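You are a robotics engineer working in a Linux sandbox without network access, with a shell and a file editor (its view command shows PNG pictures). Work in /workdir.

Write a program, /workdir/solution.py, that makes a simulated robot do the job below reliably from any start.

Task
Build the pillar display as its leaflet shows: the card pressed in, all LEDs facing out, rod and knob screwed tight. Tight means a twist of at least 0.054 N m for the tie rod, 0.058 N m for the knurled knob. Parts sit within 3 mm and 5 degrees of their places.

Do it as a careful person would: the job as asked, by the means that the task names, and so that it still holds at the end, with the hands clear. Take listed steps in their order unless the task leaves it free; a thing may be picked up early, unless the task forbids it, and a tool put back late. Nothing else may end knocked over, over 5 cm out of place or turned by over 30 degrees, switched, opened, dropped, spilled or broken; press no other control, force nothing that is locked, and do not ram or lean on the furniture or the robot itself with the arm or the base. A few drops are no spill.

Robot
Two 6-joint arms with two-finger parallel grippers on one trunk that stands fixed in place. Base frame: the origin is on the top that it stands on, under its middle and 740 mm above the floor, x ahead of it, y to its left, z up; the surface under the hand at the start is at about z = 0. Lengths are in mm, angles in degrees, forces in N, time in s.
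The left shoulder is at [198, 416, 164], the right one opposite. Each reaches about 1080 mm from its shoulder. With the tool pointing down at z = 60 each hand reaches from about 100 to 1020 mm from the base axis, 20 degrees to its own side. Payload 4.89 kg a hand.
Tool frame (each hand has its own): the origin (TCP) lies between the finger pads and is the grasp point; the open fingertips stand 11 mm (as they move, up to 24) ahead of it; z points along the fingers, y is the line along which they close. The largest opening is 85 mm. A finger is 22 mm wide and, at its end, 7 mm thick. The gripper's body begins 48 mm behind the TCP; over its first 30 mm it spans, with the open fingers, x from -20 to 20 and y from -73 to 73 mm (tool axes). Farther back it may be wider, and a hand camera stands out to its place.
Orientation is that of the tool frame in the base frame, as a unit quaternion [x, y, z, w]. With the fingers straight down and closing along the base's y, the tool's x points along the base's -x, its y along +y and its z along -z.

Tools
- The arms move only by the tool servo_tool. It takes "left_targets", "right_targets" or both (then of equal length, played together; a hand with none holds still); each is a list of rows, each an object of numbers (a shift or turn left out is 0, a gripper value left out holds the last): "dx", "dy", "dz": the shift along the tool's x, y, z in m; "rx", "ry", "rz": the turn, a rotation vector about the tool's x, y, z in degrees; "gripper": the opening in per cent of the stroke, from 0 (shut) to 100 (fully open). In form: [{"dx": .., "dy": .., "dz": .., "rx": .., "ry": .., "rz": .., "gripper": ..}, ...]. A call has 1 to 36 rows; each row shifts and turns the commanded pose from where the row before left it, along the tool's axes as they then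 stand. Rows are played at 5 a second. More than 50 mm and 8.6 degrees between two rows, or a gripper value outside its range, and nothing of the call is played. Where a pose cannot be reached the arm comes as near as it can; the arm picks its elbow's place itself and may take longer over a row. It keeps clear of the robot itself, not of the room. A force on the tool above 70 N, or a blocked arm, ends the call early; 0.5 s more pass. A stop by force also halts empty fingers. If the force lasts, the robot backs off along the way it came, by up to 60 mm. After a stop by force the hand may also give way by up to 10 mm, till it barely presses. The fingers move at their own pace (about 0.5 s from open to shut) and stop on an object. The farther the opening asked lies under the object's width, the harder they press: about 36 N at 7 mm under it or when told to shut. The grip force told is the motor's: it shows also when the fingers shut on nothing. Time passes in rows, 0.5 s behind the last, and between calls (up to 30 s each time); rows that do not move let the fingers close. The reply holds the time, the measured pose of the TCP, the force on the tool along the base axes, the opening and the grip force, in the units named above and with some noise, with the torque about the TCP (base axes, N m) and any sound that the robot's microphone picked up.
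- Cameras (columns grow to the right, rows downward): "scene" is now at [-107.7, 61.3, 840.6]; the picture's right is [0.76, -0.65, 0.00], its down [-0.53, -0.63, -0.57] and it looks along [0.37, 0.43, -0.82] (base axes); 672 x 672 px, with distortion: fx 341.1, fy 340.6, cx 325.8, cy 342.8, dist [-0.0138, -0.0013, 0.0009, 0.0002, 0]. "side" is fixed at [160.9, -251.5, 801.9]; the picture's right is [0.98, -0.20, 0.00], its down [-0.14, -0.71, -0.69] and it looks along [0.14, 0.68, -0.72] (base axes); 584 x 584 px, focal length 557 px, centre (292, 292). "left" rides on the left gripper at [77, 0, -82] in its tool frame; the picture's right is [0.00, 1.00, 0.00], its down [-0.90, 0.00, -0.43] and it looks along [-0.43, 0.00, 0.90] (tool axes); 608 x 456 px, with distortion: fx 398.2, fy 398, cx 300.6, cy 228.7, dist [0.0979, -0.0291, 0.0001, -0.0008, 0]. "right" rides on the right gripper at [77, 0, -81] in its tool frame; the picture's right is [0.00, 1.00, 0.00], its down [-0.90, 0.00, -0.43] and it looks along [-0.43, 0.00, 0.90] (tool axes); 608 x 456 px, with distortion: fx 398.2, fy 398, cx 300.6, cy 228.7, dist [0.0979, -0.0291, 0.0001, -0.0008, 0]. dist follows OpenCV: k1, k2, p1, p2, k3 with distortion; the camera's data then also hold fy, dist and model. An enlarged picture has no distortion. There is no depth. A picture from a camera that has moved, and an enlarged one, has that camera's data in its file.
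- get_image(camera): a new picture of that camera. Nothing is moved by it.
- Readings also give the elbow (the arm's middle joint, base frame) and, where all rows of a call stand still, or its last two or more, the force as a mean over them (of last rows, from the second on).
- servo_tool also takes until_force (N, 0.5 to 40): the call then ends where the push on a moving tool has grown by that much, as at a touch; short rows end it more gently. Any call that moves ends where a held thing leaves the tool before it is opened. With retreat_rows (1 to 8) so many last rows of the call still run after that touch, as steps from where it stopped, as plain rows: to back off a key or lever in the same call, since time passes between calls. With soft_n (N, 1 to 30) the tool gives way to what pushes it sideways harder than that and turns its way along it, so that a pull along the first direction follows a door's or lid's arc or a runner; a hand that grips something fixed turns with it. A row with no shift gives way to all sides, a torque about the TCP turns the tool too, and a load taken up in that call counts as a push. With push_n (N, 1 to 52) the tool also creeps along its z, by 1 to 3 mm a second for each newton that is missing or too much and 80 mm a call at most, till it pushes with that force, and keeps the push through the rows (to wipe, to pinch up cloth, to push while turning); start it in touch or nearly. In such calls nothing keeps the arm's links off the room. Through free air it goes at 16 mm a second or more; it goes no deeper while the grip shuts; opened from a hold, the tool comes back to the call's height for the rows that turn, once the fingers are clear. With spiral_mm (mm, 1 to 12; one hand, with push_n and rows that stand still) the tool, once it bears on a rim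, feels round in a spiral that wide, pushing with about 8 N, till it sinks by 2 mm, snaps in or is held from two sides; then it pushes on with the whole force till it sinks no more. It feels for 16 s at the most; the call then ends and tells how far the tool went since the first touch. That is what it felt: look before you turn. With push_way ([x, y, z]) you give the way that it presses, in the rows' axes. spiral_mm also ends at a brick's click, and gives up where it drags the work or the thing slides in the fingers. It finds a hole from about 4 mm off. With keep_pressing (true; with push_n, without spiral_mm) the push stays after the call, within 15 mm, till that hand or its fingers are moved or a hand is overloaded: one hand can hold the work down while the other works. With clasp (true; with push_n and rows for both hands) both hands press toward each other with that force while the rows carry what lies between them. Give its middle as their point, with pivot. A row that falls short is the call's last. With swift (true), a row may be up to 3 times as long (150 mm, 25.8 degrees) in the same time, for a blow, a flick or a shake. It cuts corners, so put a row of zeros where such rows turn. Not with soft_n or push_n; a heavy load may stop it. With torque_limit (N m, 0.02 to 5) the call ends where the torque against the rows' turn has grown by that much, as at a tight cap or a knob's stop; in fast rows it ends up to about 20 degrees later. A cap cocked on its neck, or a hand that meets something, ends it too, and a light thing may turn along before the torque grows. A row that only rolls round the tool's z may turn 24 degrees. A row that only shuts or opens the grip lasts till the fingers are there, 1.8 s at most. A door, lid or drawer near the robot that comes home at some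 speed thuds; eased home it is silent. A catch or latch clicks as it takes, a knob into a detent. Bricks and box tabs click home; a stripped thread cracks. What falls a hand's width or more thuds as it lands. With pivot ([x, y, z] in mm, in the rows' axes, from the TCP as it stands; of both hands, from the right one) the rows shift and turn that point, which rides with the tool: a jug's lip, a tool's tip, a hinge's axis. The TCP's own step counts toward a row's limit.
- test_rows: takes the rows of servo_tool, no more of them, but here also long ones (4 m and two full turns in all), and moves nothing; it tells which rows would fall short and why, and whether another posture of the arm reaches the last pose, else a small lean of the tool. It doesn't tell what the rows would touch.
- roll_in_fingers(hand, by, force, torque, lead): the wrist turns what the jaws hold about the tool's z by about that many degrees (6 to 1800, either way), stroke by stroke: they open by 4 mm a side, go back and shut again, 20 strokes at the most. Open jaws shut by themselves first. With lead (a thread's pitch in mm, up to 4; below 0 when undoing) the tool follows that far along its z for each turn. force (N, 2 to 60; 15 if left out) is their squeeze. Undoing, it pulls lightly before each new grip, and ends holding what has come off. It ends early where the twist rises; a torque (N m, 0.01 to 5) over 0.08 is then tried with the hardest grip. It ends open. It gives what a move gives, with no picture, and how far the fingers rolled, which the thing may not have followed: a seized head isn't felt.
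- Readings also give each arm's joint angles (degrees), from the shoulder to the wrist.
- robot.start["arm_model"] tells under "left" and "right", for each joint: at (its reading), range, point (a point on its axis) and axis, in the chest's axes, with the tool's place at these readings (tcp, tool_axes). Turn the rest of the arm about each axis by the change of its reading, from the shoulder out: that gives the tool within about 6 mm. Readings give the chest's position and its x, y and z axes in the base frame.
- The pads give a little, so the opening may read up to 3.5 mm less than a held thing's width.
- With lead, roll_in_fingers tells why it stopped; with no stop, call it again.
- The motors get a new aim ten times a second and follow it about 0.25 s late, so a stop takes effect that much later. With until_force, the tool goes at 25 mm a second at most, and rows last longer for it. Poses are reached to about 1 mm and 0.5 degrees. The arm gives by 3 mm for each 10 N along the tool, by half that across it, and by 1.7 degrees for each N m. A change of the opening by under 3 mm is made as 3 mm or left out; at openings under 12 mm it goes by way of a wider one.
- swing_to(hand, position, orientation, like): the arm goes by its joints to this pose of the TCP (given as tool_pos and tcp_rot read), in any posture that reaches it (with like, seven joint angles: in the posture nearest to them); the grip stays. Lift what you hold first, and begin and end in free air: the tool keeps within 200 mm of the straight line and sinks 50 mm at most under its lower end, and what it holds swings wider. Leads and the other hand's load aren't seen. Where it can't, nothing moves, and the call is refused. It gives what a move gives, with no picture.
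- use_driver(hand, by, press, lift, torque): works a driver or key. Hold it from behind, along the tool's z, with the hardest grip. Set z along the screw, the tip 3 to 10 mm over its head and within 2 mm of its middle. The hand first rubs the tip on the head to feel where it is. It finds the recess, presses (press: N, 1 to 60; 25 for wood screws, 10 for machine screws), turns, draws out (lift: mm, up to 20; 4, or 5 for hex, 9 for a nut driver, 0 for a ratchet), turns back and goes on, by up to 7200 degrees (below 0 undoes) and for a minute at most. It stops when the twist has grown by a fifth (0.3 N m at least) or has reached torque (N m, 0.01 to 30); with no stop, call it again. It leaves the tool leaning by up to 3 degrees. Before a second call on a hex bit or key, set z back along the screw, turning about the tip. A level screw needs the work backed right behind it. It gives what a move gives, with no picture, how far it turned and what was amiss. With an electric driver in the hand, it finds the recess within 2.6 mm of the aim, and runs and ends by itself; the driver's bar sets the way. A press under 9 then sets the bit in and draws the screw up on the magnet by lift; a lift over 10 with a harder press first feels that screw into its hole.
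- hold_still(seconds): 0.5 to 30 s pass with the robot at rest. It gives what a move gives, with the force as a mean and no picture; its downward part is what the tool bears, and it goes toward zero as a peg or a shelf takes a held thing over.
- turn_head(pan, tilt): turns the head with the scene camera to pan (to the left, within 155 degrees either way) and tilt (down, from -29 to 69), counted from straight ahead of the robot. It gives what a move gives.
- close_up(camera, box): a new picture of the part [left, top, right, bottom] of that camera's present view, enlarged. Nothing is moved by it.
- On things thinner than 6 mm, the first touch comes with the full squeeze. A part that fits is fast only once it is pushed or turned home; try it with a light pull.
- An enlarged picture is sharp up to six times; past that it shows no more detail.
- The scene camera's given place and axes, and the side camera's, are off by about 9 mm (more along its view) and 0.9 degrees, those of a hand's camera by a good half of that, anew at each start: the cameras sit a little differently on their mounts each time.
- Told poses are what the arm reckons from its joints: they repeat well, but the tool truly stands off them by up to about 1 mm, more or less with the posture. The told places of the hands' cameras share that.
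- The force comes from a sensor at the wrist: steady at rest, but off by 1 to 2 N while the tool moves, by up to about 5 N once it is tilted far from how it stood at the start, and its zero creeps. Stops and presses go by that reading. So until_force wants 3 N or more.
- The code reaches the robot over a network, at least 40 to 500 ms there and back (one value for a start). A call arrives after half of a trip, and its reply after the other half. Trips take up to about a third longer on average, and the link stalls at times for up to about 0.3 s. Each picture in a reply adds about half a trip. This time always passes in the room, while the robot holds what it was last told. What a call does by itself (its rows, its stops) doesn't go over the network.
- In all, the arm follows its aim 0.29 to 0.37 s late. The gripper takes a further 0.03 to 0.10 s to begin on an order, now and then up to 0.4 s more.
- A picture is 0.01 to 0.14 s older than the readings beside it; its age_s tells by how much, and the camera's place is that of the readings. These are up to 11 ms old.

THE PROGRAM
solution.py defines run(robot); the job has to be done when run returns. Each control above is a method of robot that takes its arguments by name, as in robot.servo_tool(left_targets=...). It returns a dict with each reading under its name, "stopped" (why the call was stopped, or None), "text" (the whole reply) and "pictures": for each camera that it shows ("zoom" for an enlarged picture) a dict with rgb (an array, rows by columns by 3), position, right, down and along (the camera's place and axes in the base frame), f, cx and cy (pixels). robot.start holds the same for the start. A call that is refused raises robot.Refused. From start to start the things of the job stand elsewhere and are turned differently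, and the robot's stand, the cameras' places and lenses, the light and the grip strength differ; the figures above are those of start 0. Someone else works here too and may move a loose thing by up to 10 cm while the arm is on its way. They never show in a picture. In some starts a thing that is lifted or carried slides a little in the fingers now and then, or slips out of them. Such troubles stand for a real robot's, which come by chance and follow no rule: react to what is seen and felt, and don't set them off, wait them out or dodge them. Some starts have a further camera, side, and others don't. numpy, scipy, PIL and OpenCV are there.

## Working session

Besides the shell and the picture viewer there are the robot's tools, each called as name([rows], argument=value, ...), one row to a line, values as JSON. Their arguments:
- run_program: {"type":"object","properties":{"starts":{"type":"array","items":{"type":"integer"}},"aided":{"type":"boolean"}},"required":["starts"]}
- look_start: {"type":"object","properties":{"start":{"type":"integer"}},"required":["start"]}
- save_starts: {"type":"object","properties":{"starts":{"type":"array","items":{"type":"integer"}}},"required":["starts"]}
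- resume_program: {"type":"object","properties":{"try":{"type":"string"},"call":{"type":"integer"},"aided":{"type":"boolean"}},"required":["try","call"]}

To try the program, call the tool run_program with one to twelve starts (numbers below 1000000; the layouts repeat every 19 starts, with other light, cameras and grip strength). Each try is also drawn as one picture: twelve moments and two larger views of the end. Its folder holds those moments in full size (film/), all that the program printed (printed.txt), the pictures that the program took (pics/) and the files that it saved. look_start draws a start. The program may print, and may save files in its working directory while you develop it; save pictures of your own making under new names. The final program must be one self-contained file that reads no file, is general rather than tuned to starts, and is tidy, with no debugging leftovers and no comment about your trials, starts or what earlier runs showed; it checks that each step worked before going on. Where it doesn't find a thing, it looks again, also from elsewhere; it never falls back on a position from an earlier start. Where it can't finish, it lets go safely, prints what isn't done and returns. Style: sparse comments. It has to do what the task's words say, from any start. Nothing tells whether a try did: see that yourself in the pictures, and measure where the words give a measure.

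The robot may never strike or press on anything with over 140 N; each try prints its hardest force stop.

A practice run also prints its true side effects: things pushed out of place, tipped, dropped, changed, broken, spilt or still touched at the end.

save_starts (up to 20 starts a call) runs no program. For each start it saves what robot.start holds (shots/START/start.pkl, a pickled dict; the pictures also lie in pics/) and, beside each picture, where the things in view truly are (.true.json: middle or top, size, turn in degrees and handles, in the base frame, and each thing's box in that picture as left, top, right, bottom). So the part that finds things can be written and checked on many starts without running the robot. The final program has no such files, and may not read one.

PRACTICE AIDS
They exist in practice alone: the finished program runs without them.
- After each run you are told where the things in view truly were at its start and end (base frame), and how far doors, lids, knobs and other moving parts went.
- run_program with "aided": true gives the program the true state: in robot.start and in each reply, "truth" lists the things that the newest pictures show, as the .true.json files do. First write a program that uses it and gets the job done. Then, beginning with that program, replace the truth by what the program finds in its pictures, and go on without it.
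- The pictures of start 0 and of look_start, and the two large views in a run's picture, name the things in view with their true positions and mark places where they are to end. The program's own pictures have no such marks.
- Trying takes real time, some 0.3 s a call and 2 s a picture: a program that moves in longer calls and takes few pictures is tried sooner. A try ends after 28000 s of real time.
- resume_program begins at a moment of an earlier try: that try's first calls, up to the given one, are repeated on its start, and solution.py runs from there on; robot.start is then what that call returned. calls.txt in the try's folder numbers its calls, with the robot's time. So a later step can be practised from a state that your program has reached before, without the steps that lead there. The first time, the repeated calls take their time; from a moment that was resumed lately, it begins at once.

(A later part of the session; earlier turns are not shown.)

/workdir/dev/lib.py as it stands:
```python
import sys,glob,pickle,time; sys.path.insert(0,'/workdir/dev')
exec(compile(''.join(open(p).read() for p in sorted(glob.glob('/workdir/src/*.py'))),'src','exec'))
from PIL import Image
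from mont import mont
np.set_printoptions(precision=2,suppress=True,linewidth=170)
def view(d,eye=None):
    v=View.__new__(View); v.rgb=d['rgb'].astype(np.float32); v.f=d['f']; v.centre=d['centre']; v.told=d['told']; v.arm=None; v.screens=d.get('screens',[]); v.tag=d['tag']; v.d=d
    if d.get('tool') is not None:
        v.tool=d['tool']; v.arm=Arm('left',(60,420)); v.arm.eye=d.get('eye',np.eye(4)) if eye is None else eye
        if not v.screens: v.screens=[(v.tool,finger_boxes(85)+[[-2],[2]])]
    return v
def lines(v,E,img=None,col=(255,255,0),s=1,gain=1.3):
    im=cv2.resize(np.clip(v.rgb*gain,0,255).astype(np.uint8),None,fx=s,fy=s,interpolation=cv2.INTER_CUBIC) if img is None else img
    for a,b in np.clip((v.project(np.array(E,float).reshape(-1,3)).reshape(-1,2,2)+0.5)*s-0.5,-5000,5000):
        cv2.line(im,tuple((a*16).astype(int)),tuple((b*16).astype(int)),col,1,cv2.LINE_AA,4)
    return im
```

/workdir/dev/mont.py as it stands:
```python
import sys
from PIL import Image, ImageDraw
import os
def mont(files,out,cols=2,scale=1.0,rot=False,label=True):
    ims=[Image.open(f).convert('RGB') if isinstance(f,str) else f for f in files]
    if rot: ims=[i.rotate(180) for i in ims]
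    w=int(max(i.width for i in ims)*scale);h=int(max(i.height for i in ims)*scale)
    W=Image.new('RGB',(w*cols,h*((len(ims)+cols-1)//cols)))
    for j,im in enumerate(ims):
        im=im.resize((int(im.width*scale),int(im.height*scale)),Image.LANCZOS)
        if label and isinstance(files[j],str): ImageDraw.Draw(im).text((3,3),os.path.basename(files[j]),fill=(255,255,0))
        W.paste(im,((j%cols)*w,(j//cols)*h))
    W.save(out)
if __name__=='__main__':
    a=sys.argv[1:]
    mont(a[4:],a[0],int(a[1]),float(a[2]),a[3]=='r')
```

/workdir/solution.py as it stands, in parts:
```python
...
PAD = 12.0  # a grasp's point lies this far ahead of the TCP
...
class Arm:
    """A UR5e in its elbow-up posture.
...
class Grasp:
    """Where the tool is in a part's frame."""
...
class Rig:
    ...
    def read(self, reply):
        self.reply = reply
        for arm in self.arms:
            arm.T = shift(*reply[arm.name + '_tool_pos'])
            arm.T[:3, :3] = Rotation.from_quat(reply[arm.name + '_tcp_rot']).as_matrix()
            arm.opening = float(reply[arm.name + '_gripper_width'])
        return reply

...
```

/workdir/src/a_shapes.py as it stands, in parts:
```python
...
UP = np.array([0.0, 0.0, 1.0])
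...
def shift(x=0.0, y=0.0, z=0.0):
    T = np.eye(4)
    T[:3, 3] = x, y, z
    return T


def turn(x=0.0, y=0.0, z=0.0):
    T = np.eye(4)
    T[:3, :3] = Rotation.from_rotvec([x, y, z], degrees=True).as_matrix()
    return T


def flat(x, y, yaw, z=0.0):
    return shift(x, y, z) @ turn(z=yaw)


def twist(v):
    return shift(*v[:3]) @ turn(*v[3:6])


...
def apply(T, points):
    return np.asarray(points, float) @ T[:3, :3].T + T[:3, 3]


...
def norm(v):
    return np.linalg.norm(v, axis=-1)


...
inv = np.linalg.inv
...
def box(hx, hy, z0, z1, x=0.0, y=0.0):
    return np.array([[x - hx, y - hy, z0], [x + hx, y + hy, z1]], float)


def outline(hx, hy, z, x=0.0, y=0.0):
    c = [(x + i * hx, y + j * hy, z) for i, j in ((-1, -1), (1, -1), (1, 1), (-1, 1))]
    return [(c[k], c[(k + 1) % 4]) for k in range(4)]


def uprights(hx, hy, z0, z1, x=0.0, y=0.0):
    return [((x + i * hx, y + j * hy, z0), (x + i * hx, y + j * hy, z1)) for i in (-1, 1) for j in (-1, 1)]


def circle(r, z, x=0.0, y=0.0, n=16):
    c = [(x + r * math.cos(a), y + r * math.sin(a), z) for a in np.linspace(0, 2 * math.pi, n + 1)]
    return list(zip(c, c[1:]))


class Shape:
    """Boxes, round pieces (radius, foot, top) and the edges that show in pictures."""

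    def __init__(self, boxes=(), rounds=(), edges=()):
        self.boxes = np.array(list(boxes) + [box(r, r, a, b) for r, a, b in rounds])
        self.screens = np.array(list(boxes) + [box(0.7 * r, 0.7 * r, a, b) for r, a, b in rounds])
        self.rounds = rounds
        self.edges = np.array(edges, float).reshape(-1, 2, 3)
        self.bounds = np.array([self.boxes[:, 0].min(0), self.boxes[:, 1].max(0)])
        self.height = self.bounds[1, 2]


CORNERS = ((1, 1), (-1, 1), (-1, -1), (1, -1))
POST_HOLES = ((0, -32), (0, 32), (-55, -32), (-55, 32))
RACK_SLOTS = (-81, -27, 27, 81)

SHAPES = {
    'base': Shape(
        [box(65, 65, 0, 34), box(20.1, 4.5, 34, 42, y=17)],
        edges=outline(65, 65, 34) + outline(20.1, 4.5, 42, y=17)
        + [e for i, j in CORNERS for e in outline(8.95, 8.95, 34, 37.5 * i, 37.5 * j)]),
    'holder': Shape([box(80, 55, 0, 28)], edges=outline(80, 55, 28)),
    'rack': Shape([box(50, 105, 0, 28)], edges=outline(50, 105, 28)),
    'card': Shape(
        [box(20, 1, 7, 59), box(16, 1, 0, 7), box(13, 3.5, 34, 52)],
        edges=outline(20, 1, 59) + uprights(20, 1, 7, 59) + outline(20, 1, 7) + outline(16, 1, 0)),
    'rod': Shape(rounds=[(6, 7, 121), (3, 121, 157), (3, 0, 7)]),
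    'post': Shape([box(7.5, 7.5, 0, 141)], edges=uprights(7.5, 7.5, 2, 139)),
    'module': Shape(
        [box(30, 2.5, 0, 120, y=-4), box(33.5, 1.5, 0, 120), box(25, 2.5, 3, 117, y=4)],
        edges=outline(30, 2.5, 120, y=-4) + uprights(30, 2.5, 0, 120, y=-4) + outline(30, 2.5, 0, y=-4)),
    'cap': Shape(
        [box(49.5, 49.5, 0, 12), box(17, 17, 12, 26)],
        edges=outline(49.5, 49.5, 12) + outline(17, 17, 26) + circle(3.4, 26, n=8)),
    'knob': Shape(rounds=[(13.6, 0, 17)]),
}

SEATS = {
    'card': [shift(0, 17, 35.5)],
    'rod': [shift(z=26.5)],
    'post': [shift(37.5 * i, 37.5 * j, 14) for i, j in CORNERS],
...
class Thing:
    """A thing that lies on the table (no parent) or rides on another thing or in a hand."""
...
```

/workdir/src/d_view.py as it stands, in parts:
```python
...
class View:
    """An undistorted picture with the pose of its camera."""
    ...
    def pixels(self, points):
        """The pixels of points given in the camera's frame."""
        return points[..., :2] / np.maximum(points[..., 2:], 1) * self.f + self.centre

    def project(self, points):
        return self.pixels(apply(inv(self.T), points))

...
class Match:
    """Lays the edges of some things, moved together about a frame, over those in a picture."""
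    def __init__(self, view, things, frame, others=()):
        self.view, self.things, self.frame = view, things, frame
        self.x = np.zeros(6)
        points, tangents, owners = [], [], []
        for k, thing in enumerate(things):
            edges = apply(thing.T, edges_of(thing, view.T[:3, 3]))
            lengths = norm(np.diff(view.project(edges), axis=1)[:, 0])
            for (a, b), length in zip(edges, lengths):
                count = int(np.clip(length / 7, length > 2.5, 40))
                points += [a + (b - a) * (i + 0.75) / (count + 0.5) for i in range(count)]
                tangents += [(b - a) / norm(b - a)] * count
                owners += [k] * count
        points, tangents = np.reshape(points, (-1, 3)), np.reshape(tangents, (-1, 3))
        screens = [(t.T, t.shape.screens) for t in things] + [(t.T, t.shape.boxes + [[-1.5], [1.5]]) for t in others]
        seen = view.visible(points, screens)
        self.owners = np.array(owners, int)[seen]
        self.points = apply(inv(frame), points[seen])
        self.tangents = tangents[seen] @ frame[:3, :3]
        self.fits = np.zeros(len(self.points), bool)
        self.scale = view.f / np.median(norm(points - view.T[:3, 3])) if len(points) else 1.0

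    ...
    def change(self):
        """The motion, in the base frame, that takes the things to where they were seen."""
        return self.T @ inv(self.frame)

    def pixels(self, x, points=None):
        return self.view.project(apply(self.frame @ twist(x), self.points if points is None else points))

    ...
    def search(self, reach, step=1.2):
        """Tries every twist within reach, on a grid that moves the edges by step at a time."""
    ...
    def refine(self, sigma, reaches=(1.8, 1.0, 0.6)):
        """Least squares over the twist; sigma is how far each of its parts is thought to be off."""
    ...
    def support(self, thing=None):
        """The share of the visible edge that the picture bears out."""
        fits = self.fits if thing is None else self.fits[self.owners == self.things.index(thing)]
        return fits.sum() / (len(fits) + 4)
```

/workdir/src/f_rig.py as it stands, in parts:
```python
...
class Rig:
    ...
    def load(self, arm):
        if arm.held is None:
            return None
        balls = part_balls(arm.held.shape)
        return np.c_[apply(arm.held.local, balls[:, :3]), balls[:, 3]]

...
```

View /tmp/a.png

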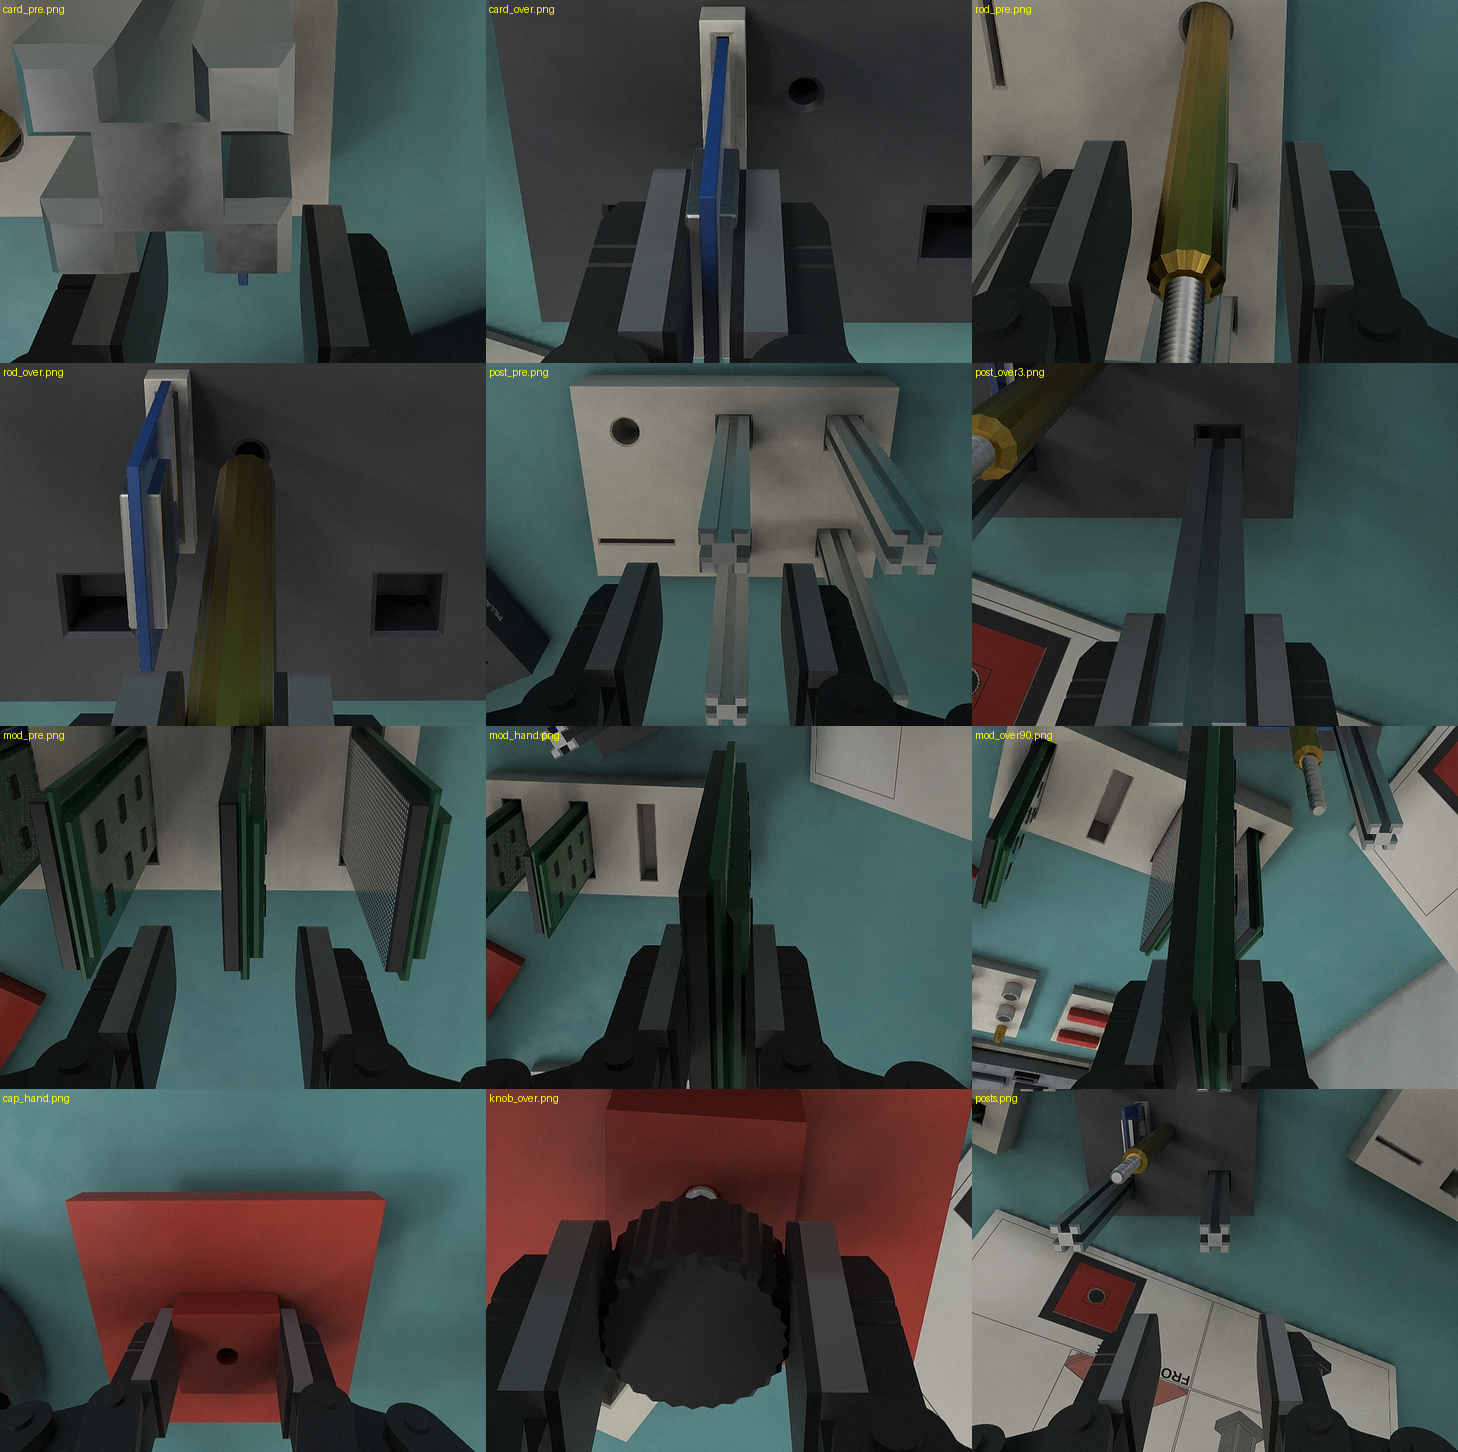

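```bash
cd /workdir && cat >> dev/lib.py <<'E'
def old(name,h='left'):
    p=pickle.load(open(f'/workdir/runs/{name}.pkl','rb')); st=p.get('state')
    a=Arm(h,(60,420)); a.eye=twist(np.load('/workdir/dev/he4.npy')) if h=='left' else np.eye(4)
    a.T=shift(*st[h+'_tool_pos']); a.T[:3,:3]=Rotation.from_quat(st[h+'_tcp_rot']).as_matrix(); a.opening=st[h+'_gripper_width']
    return View(p,a)
def draw(m,img=None,s=1,gain=1.5,T=None):
    v=m.view; im=cv2.resize(np.clip(v.rgb*gain,0,255).astype(np.uint8),None,fx=s,fy=s,interpolation=cv2.INTER_CUBIC) if img is None else img
    for p,f in zip((m.pixels(m.x)+0.5)*s-0.5,m.fits):
        cv2.circle(im,tuple((p*16).astype(int)),16,(255,255,0) if f else (255,0,255),-1,cv2.LINE_AA,4)
    return im
E
cat > /tmp/t.py <<'E'
import sys; sys.path.insert(0,'/workdir/dev')
from lib import *
HOLD=flat(254.36,272.61,-91.29)
def cross(z,a,g,c):
    pts=[(a,g),(a,a),(g,a),(g,c),(-g,c)]
    P=[apply(turn(z=k),[(x,y,z) for x,y in [(c,g),(a,g),(a,a),(g,a),(g,c)]]) for k in (0,90,180,270)]
    P=np.concatenate(P); return list(zip(P,np.roll(P,-1,0)))
ims=[]
v=old('006_start4/card_pre'); print(v.f,v.T[:3,3])
for nm,h in (('006_start4/card_pre',(0,32)),('014_start4/post_pre',None)):
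    v=old(nm); im=None
    for x,y in POST_HOLES:
        T=HOLD@shift(x,y,4)
        im=lines(v,apply(T,np.array(cross(141,7.5,2,4)+cross(139,7.5,2,4))),im,s=1.5,gain=1.5)
    ims.append(Image.fromarray(im))
mont(ims,'/tmp/a.png',2)
E
python3 /tmp/t.py
```

```text
811.1 [293.57 291.04 175.95]
```

View /tmp/a.png

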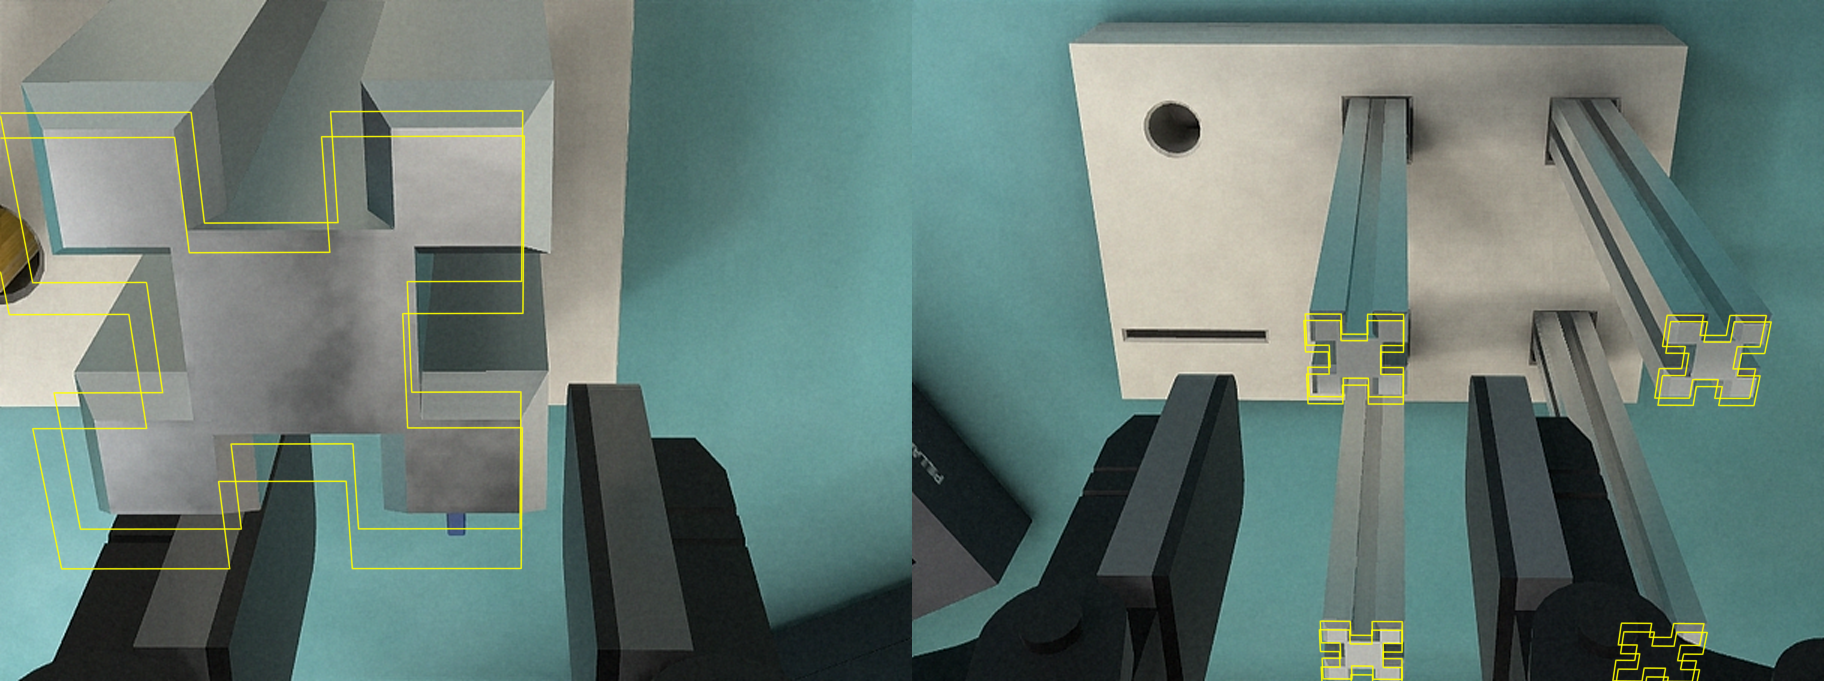

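```bash
cd /workdir && cat > /tmp/t.py <<'E'
import sys; sys.path.insert(0,'/workdir/dev')
from lib import *
HOLD=flat(254.36,272.61,-91.29)
v=old('006_start4/card_pre')
Ts=[HOLD@shift(x,y,4) for x,y in POST_HOLES]; T=min(Ts,key=lambda T:norm(T[:2,3]-v.T[:2,3]))
# axes of picture in post frame
R=(inv(T)@v.T)[:3,:3]; print(R)
r=np.round(R[:,0]*[1,1,0]); dn=np.round(R[:,1]*[1,1,0]/0.9)
def pts(p):
    a,g,c,dl,g0=p[4:9]; A=7.5
    L=[(-a,-a,0,42,128),(a,-a,0,523,128),(-a,a,0,106,513),(a,a,0,521,513),(-g,-a,0,175,128),(g,-a,0,392,128),(-g,-c,0,191,229),(g,-c,0,394,229),(-c,-g,0,171,247),(c,-g,0,415,247),(-c,g,0,193,420),(c,g,0,421,420),
       (-A,-A,dl,22,82),(A,-A,dl,553,80),(-g0,-A,dl,214,82),(g0,-A,dl,362,82),(-A,g0,dl,76,371),(A,g0,dl,548,371),(-A,A,dl,90,470),(-g,c,0,214,435),(g,c,0,405,434)]
    L=np.array(L,float); P=L[:,:1]*r+L[:,1:2]*dn+(141-L[:,2:3])*UP
    return (v.project(apply(T@flat(p[0],p[1],p[3],p[2]),P))-((L[:,3:]+.5)/1.5-.5)).ravel()
s=least_squares(pts,[0,0,0,0,6.7,3,4,2,2],loss='soft_l1'); print(s.x,np.round(s.fun).reshape(-1,2).T)
RACK=flat(317.9,-105.9,-92.0)
v=old('014_start4/mod_pre'); im=None
for y in RACK_SLOTS:
    T=RACK@shift(0,y,4)
    im=lines(v,apply(T,np.array(outline(30,2.5,120,y=-4)+outline(33.5,1.5,120)+outline(25,2.5,117,y=4))),im,s=2.5,gain=2.2)
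Image.fromarray(im).save('/tmp/a.png')
E
python3 /tmp/t.py
```

```text
[[ 0.01  0.9   0.44]
 [ 1.   -0.   -0.01]
 [-0.01  0.44 -0.9 ]]
[-0.92  0.86 -0.54 -0.15  6.63  2.97  3.54  1.4   2.09] [[ 0.  0.  3. -1. -0. -1. -2.  1. -1.  0.  0. -0.  1.  0.  0.  0. -0. -0.  7. -1. -1.]
 [ 0. -0.  0.  1. -0. -0.  0.  0.  0. -0. -1. -0. -0.  1. -0. -1.  0. -0. 25. -0.  0.]]
```

View /tmp/a.png

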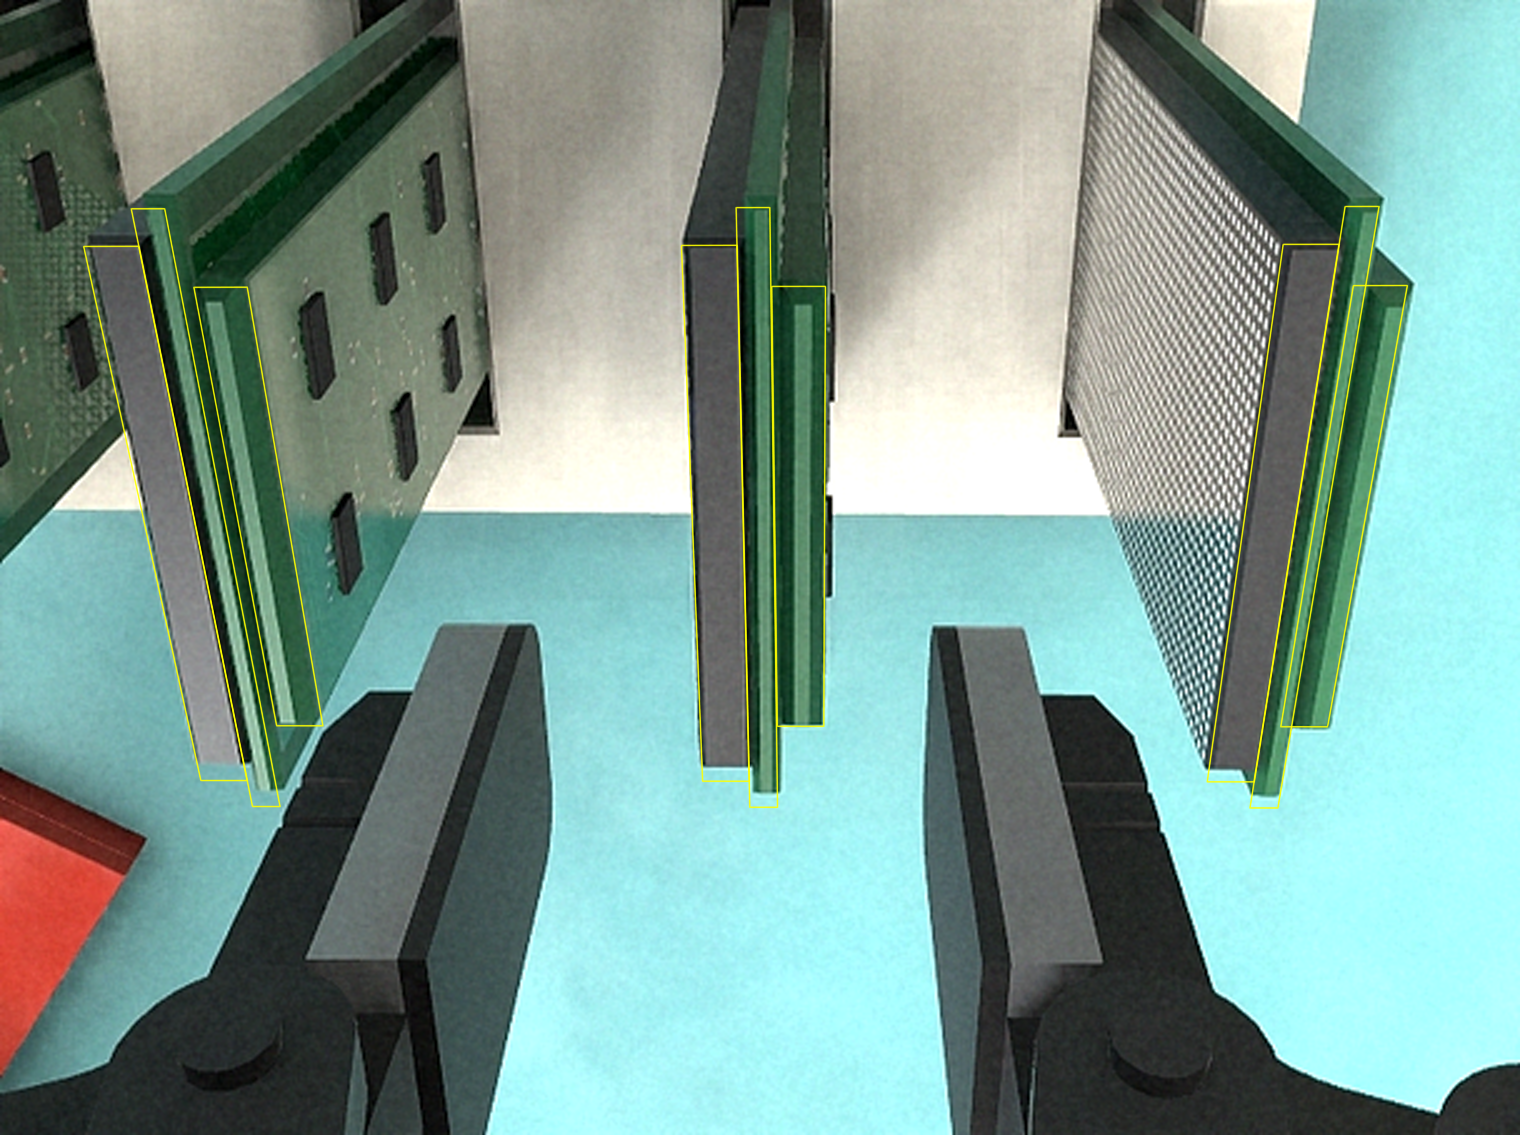

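```bash
cd /workdir && cat > /tmp/t.py <<'E'
import sys; sys.path.insert(0,'/workdir/dev')
from lib import *
RACK=flat(317.9,-105.9,-92.0)
v=old('014_start4/mod_pre')
def bp(v,u,w,z,s,F):
    d=v.T[:3,:3]@np.r_[((np.array([u,w])+.5)/s-.5-v.centre)/v.f,1]; p=v.T[:3,3]+d*(z-v.T[2,3])/d[2]; return apply(inv(F),p)[:2]
for z in (124,):
  for nm,zz,P in (('led',0,[(90,236),(139,236),(197,762),(686,238),(737,238),(703,766),(748,766),(1284,240),(1338,240),(1208,769),(1243,769)]),('pcb',0,[(748,208),(770,208),(760,791),(772,791),(1258,795),(1277,795),(258,789)]),('pcbsh',-1.3,[(739,195),(771,195),(1349,198),(1381,198)]),('back',-3,[(795,305),(811,305),(795,724),(810,724)]),('backsh',-6,[(1412,284),(827,280),(220,280),(250,280)])):
    print(nm,*[bp(v,u,w,z+zz,2.5,RACK) for u,w in P])
ims=[]
for nm in ('014_start4/mod_spy0','014_start4/mod_spy1','006_start4/card_spy0','006_start4/card_spy1','010_start4/rod_spy0','014_start4/post_spy0'):
    ims.append(Image.fromarray(np.clip(np.array(Image.open(f'/workdir/runs/{nm}.png'))*1.6,0,255).astype(np.uint8)))
mont(ims,'/tmp/a.png',3,0.9)
E
python3 /tmp/t.py
```

```text
led [-30.93 -32.69] [-30.93 -28.26] [ 27.6  -33.44] [-30.65  20.98] [-30.64  25.56] [28.05 20.65] [28.04 25.45] [-30.37  74.56] [-30.36  79.39] [28.36 74.45] [28.35 78.16]
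pcb [-33.42  26.6 ] [-33.42  28.56] [31.37 26.68] [31.37 27.97] [31.81 80.2 ] [31.81 82.23] [ 31.19 -27.48]
pcbsh [-34.23  25.76] [-34.22  28.62] [-33.84  80.24] [-33.83  83.09]
back [-23.11  30.7 ] [-23.11  32.2 ] [24.76 30.46] [24.76 32.07]
backsh [-24.02  89.19] [-24.51  33.72] [-24.6  -24.12] [-24.59 -21.26]
```

View /tmp/a.png

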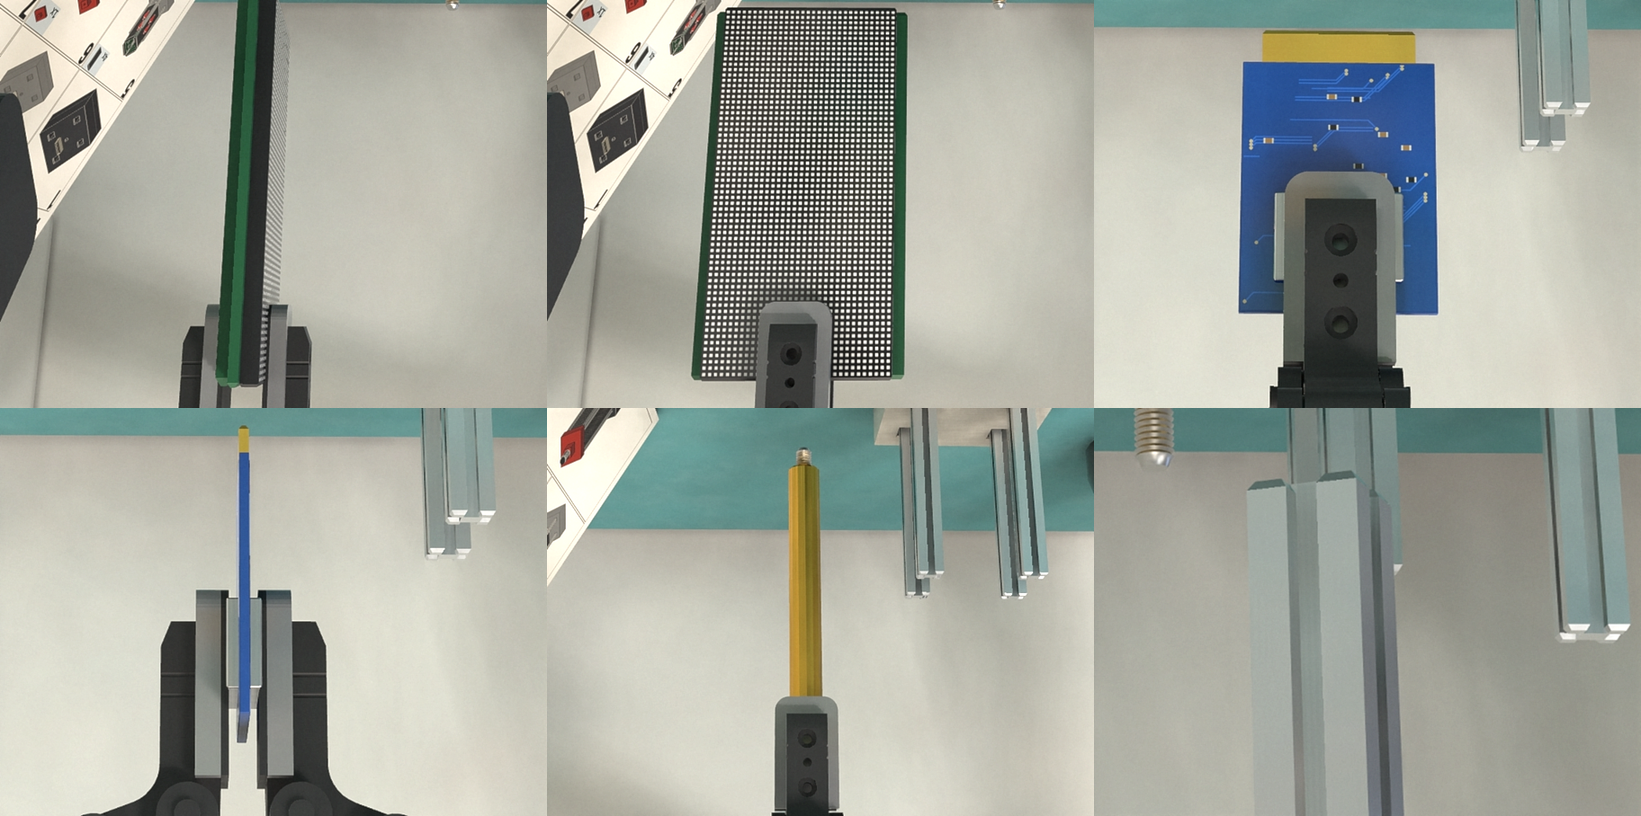

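```bash
cd /workdir && python3 - <<'E'
import re
p='src/a_shapes.py'; s=open(p).read()
s=s.replace('''class Shape:''','''def cross(z, outer, groove, core):
    """The section of a corner post."""
    quarter = [(core, groove), (outer, groove), (outer, outer), (groove, outer), (groove, core)]
    c = [tuple(p) for a in range(0, 360, 90) for p in apply(flat(0, 0, a, z), np.c_[quarter, np.zeros(5)])]
    return list(zip(c, c[1:] + c[:1]))


def slab(hx, hy, z0, z1, y=0.0):
    return outline(hx, hy, z0, y=y) + uprights(hx, hy, z0, z1, y=y) + outline(hx, hy, z1, y=y)


class Shape:''')
a=s.index("SHAPES = {"); b=s.index("SEATS = {")
s=s[:a]+'''SHAPES = {
    'base': Shape(
        [box(65, 65, 0, 34), box(20.1, 4.5, 34, 42, y=17)],
        edges=outline(65, 65, 34) + outline(20.1, 4.5, 42, y=17)
        + [e for i, j in CORNERS for e in outline(8.95, 8.95, 34, 37.5 * i, 37.5 * j)]),
    'holder': Shape([box(80, 55, 0, 28)], edges=outline(80, 55, 28)),
    'rack': Shape([box(50, 105, 0, 28)], edges=outline(50, 105, 28)),
    'card': Shape(
        [box(20, 1, 7, 59), box(16, 1, 0, 7), box(13, 3.5, 34, 52)], edges=slab(20, 1, 7, 59) + outline(16, 1, 0)),
    'rod': Shape(rounds=[(5.95, 7, 120), (3, 121, 156), (3, 0, 6)]),
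    'post': Shape(
        [box(7.5, 7.5, 0, 141)],
        edges=uprights(7.5, 7.5, 2, 139) + cross(141, 6.65, 3, 3.55) + cross(1.4, 7.5, 2.1, 3.55)),
    'module': Shape(
        [box(29.4, 2.5, 0, 120, y=-4), box(33, 1.5, 1.3, 118.7), box(24.5, 2.5, 2, 118, y=4)],
        edges=slab(29.4, 2.5, 0, 120, y=-4) + slab(33, 1.5, 1.3, 118.7)[:8] + outline(32.4, 0.8, 120)[1::2]
        + slab(24.5, 2.5, 2, 118, y=4)),
    'cap': Shape(
        [box(49.5, 49.5, 0, 12), box(17, 17, 12, 26)],
        edges=outline(49.5, 49.5, 12) + outline(17, 17, 26) + circle(3.4, 26, n=8)),
    'knob': Shape(rounds=[(13.6, 0, 17)]),
}

'''+s[b:]
open(p,'w').write(s)
p='src/d_view.py'; s=open(p).read()
s=s.replace("count = int(np.clip(length / 7, length > 2.5, 40))","count = min(int(1.1 * math.sqrt(max(length - 2, 0))), 30)")
open(p,'w').write(s)
E
cat > /tmp/t.py <<'E'
import sys; sys.path.insert(0,'/workdir/dev')
from lib import *
def held(nm,kind,G):
    v=old(nm); part=Thing(kind,v.tool@inv(G)); F=v.tool@shift(z=PAD)
    m=Match(v,[part],F); m.search((5,0,6,0,5,0)); x0=m.x.copy(); m.refine((3,1,3,0.5,3,0.5))
    tip=apply(inv(part.T),apply(m.change@part.T,[0,0,0]))
    print(nm,len(m.points),f'{m.support():.2f}',x0,m.x,'tip',tip)
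    return Image.fromarray(draw(m,s=1,gain=1.8))
G=lambda h,t=0,a=0,y=0,yaw=0:Grasp(yaw,t,h,0,a,y=y).G
ims=[held('006_start4/card_over','card',G(45)),held('006_start4/card_hand','card',G(45)),held('010_start4/rod_over','rod',G(110)),held('010_start4/rod_hand','rod',G(110)),
 held('014_start4/post_over3','post',G(123)),held('014_start4/post_over0','post',G(123)),held('014_start4/mod_hand','module',G(107,y=0)),held('015_start4/mod_over90','module',G(108,-22,-6)),held('018_start4/mod_over','module',G(108,-22,-6)),
 held('019_start4/cap_hand','cap',G(24)),held('020_start4/knob_over','knob',G(14)),held('020_start4/knob_hand','knob',G(14))]
mont(ims,'/tmp/a.png',3,0.9)
E
python3 /tmp/t.py; grep -n "d.go(h,at(\(H\|R\)" runs/014_start4/solution.py | cut -c1-220
```

```text
006_start4/card_over 77 0.90 [0.  0.  3.6 0.  0.  0. ] [ 2.44  0.45 -1.04  0.12 -0.89  0.26] tip [-1.74  0.36  1.05]
006_start4/card_hand 66 0.93 [-1.   0.   2.4  0.   0.   0. ] [ 1.73  0.39 -2.12  0.07 -0.08  0.14] tip [-1.67  0.33  2.12]
010_start4/rod_over 63 0.76 [0.   0.   3.   0.   1.25 0.  ] [-0.82  0.04  1.12 -0.09  1.54  0.  ] tip [-2.14  0.21 -1.08]
010_start4/rod_hand 81 0.86 [ 0.   0.  -1.5  0.   0.   0. ] [-0.17  0.15 -1.81  0.22  0.25  0.02] tip [-0.31 -0.27  1.81]
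014_start4/post_over3 57 0.82 [-1.25  0.    3.    0.    3.33  0.  ] [-1.38  0.28  2.54 -0.01  3.57 -0.51] tip [-6.27  0.27 -2.3 ]
014_start4/post_over0 57 0.92 [-1.25  0.    0.    0.    0.83  0.  ] [ 0.19  0.25  0.11 -0.08  0.6  -0.53] tip [-1.47  0.43 -0.1 ]
014_start4/mod_hand 156 0.59 [-0.83  0.    3.6   0.    0.83  0.  ] [ 2.99  0.61 -2.61 -0.02 -0.58  0.5 ] tip [-1.92  0.65  2.61]
015_start4/mod_over90 161 0.59 [-2.5  0.   1.   0.  -2.   0. ] [ 3.62  0.92 -5.21  0.11 -0.11  0.26] tip [-5.11  0.88  3.49]
018_start4/mod_over 161 0.64 [-1.67  0.    3.    0.    0.    0.  ] [ 4.8   0.9  -5.63  0.12 -0.44  0.18] tip [-5.73  0.81  3.47]
019_start4/cap_hand 99 0.80 [-1.  0.  0.  0.  0.  0.] [-1.07  0.1   0.13  0.15  0.26 -0.1 ] tip [ 0.96  0.04 -0.13]
020_start4/knob_over 105 0.76 [-1.25  0.    0.    0.    0.    0.  ] [-2.06  0.05  1.7   0.06  1.98 -0.04] tip [ 1.58  0.04 -1.69]
020_start4/knob_hand 105 0.76 [-2.5  0.   1.5  0.   0.   0. ] [-2.01  0.11  1.66  0.14  1.91 -0.01] tip [ 1.54  0.08 -1.65]
52:        d.go(h,at(HOLD,hx,hy,260),down(yaw)); d.go(h,at(HOLD,hx,hy,190),down(yaw))
54:        d.go(h,at(HOLD,hx,hy,141),down(yaw),step=15); d.grip(h,0)
55:        d.go(h,at(HOLD,hx,hy,175),step=10); d.show(h,'lifted'); d.go(h,at(HOLD,hx,hy,340))
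67:    d.go(h,at(RACK,0,27,260),down(yaw)); d.go(h,at(RACK,0,27,180),down(yaw),fine=True); d.snap(h,'mod_pre',(290,260),400)
68:    d.go(h,at(RACK,0,27,126),down(yaw),step=15); d.grip(h,0)
69:    d.go(h,at(RACK,0,27,160),step=10); d.show(h,'lifted'); d.go(h,at(RACK,0,27,330))
```

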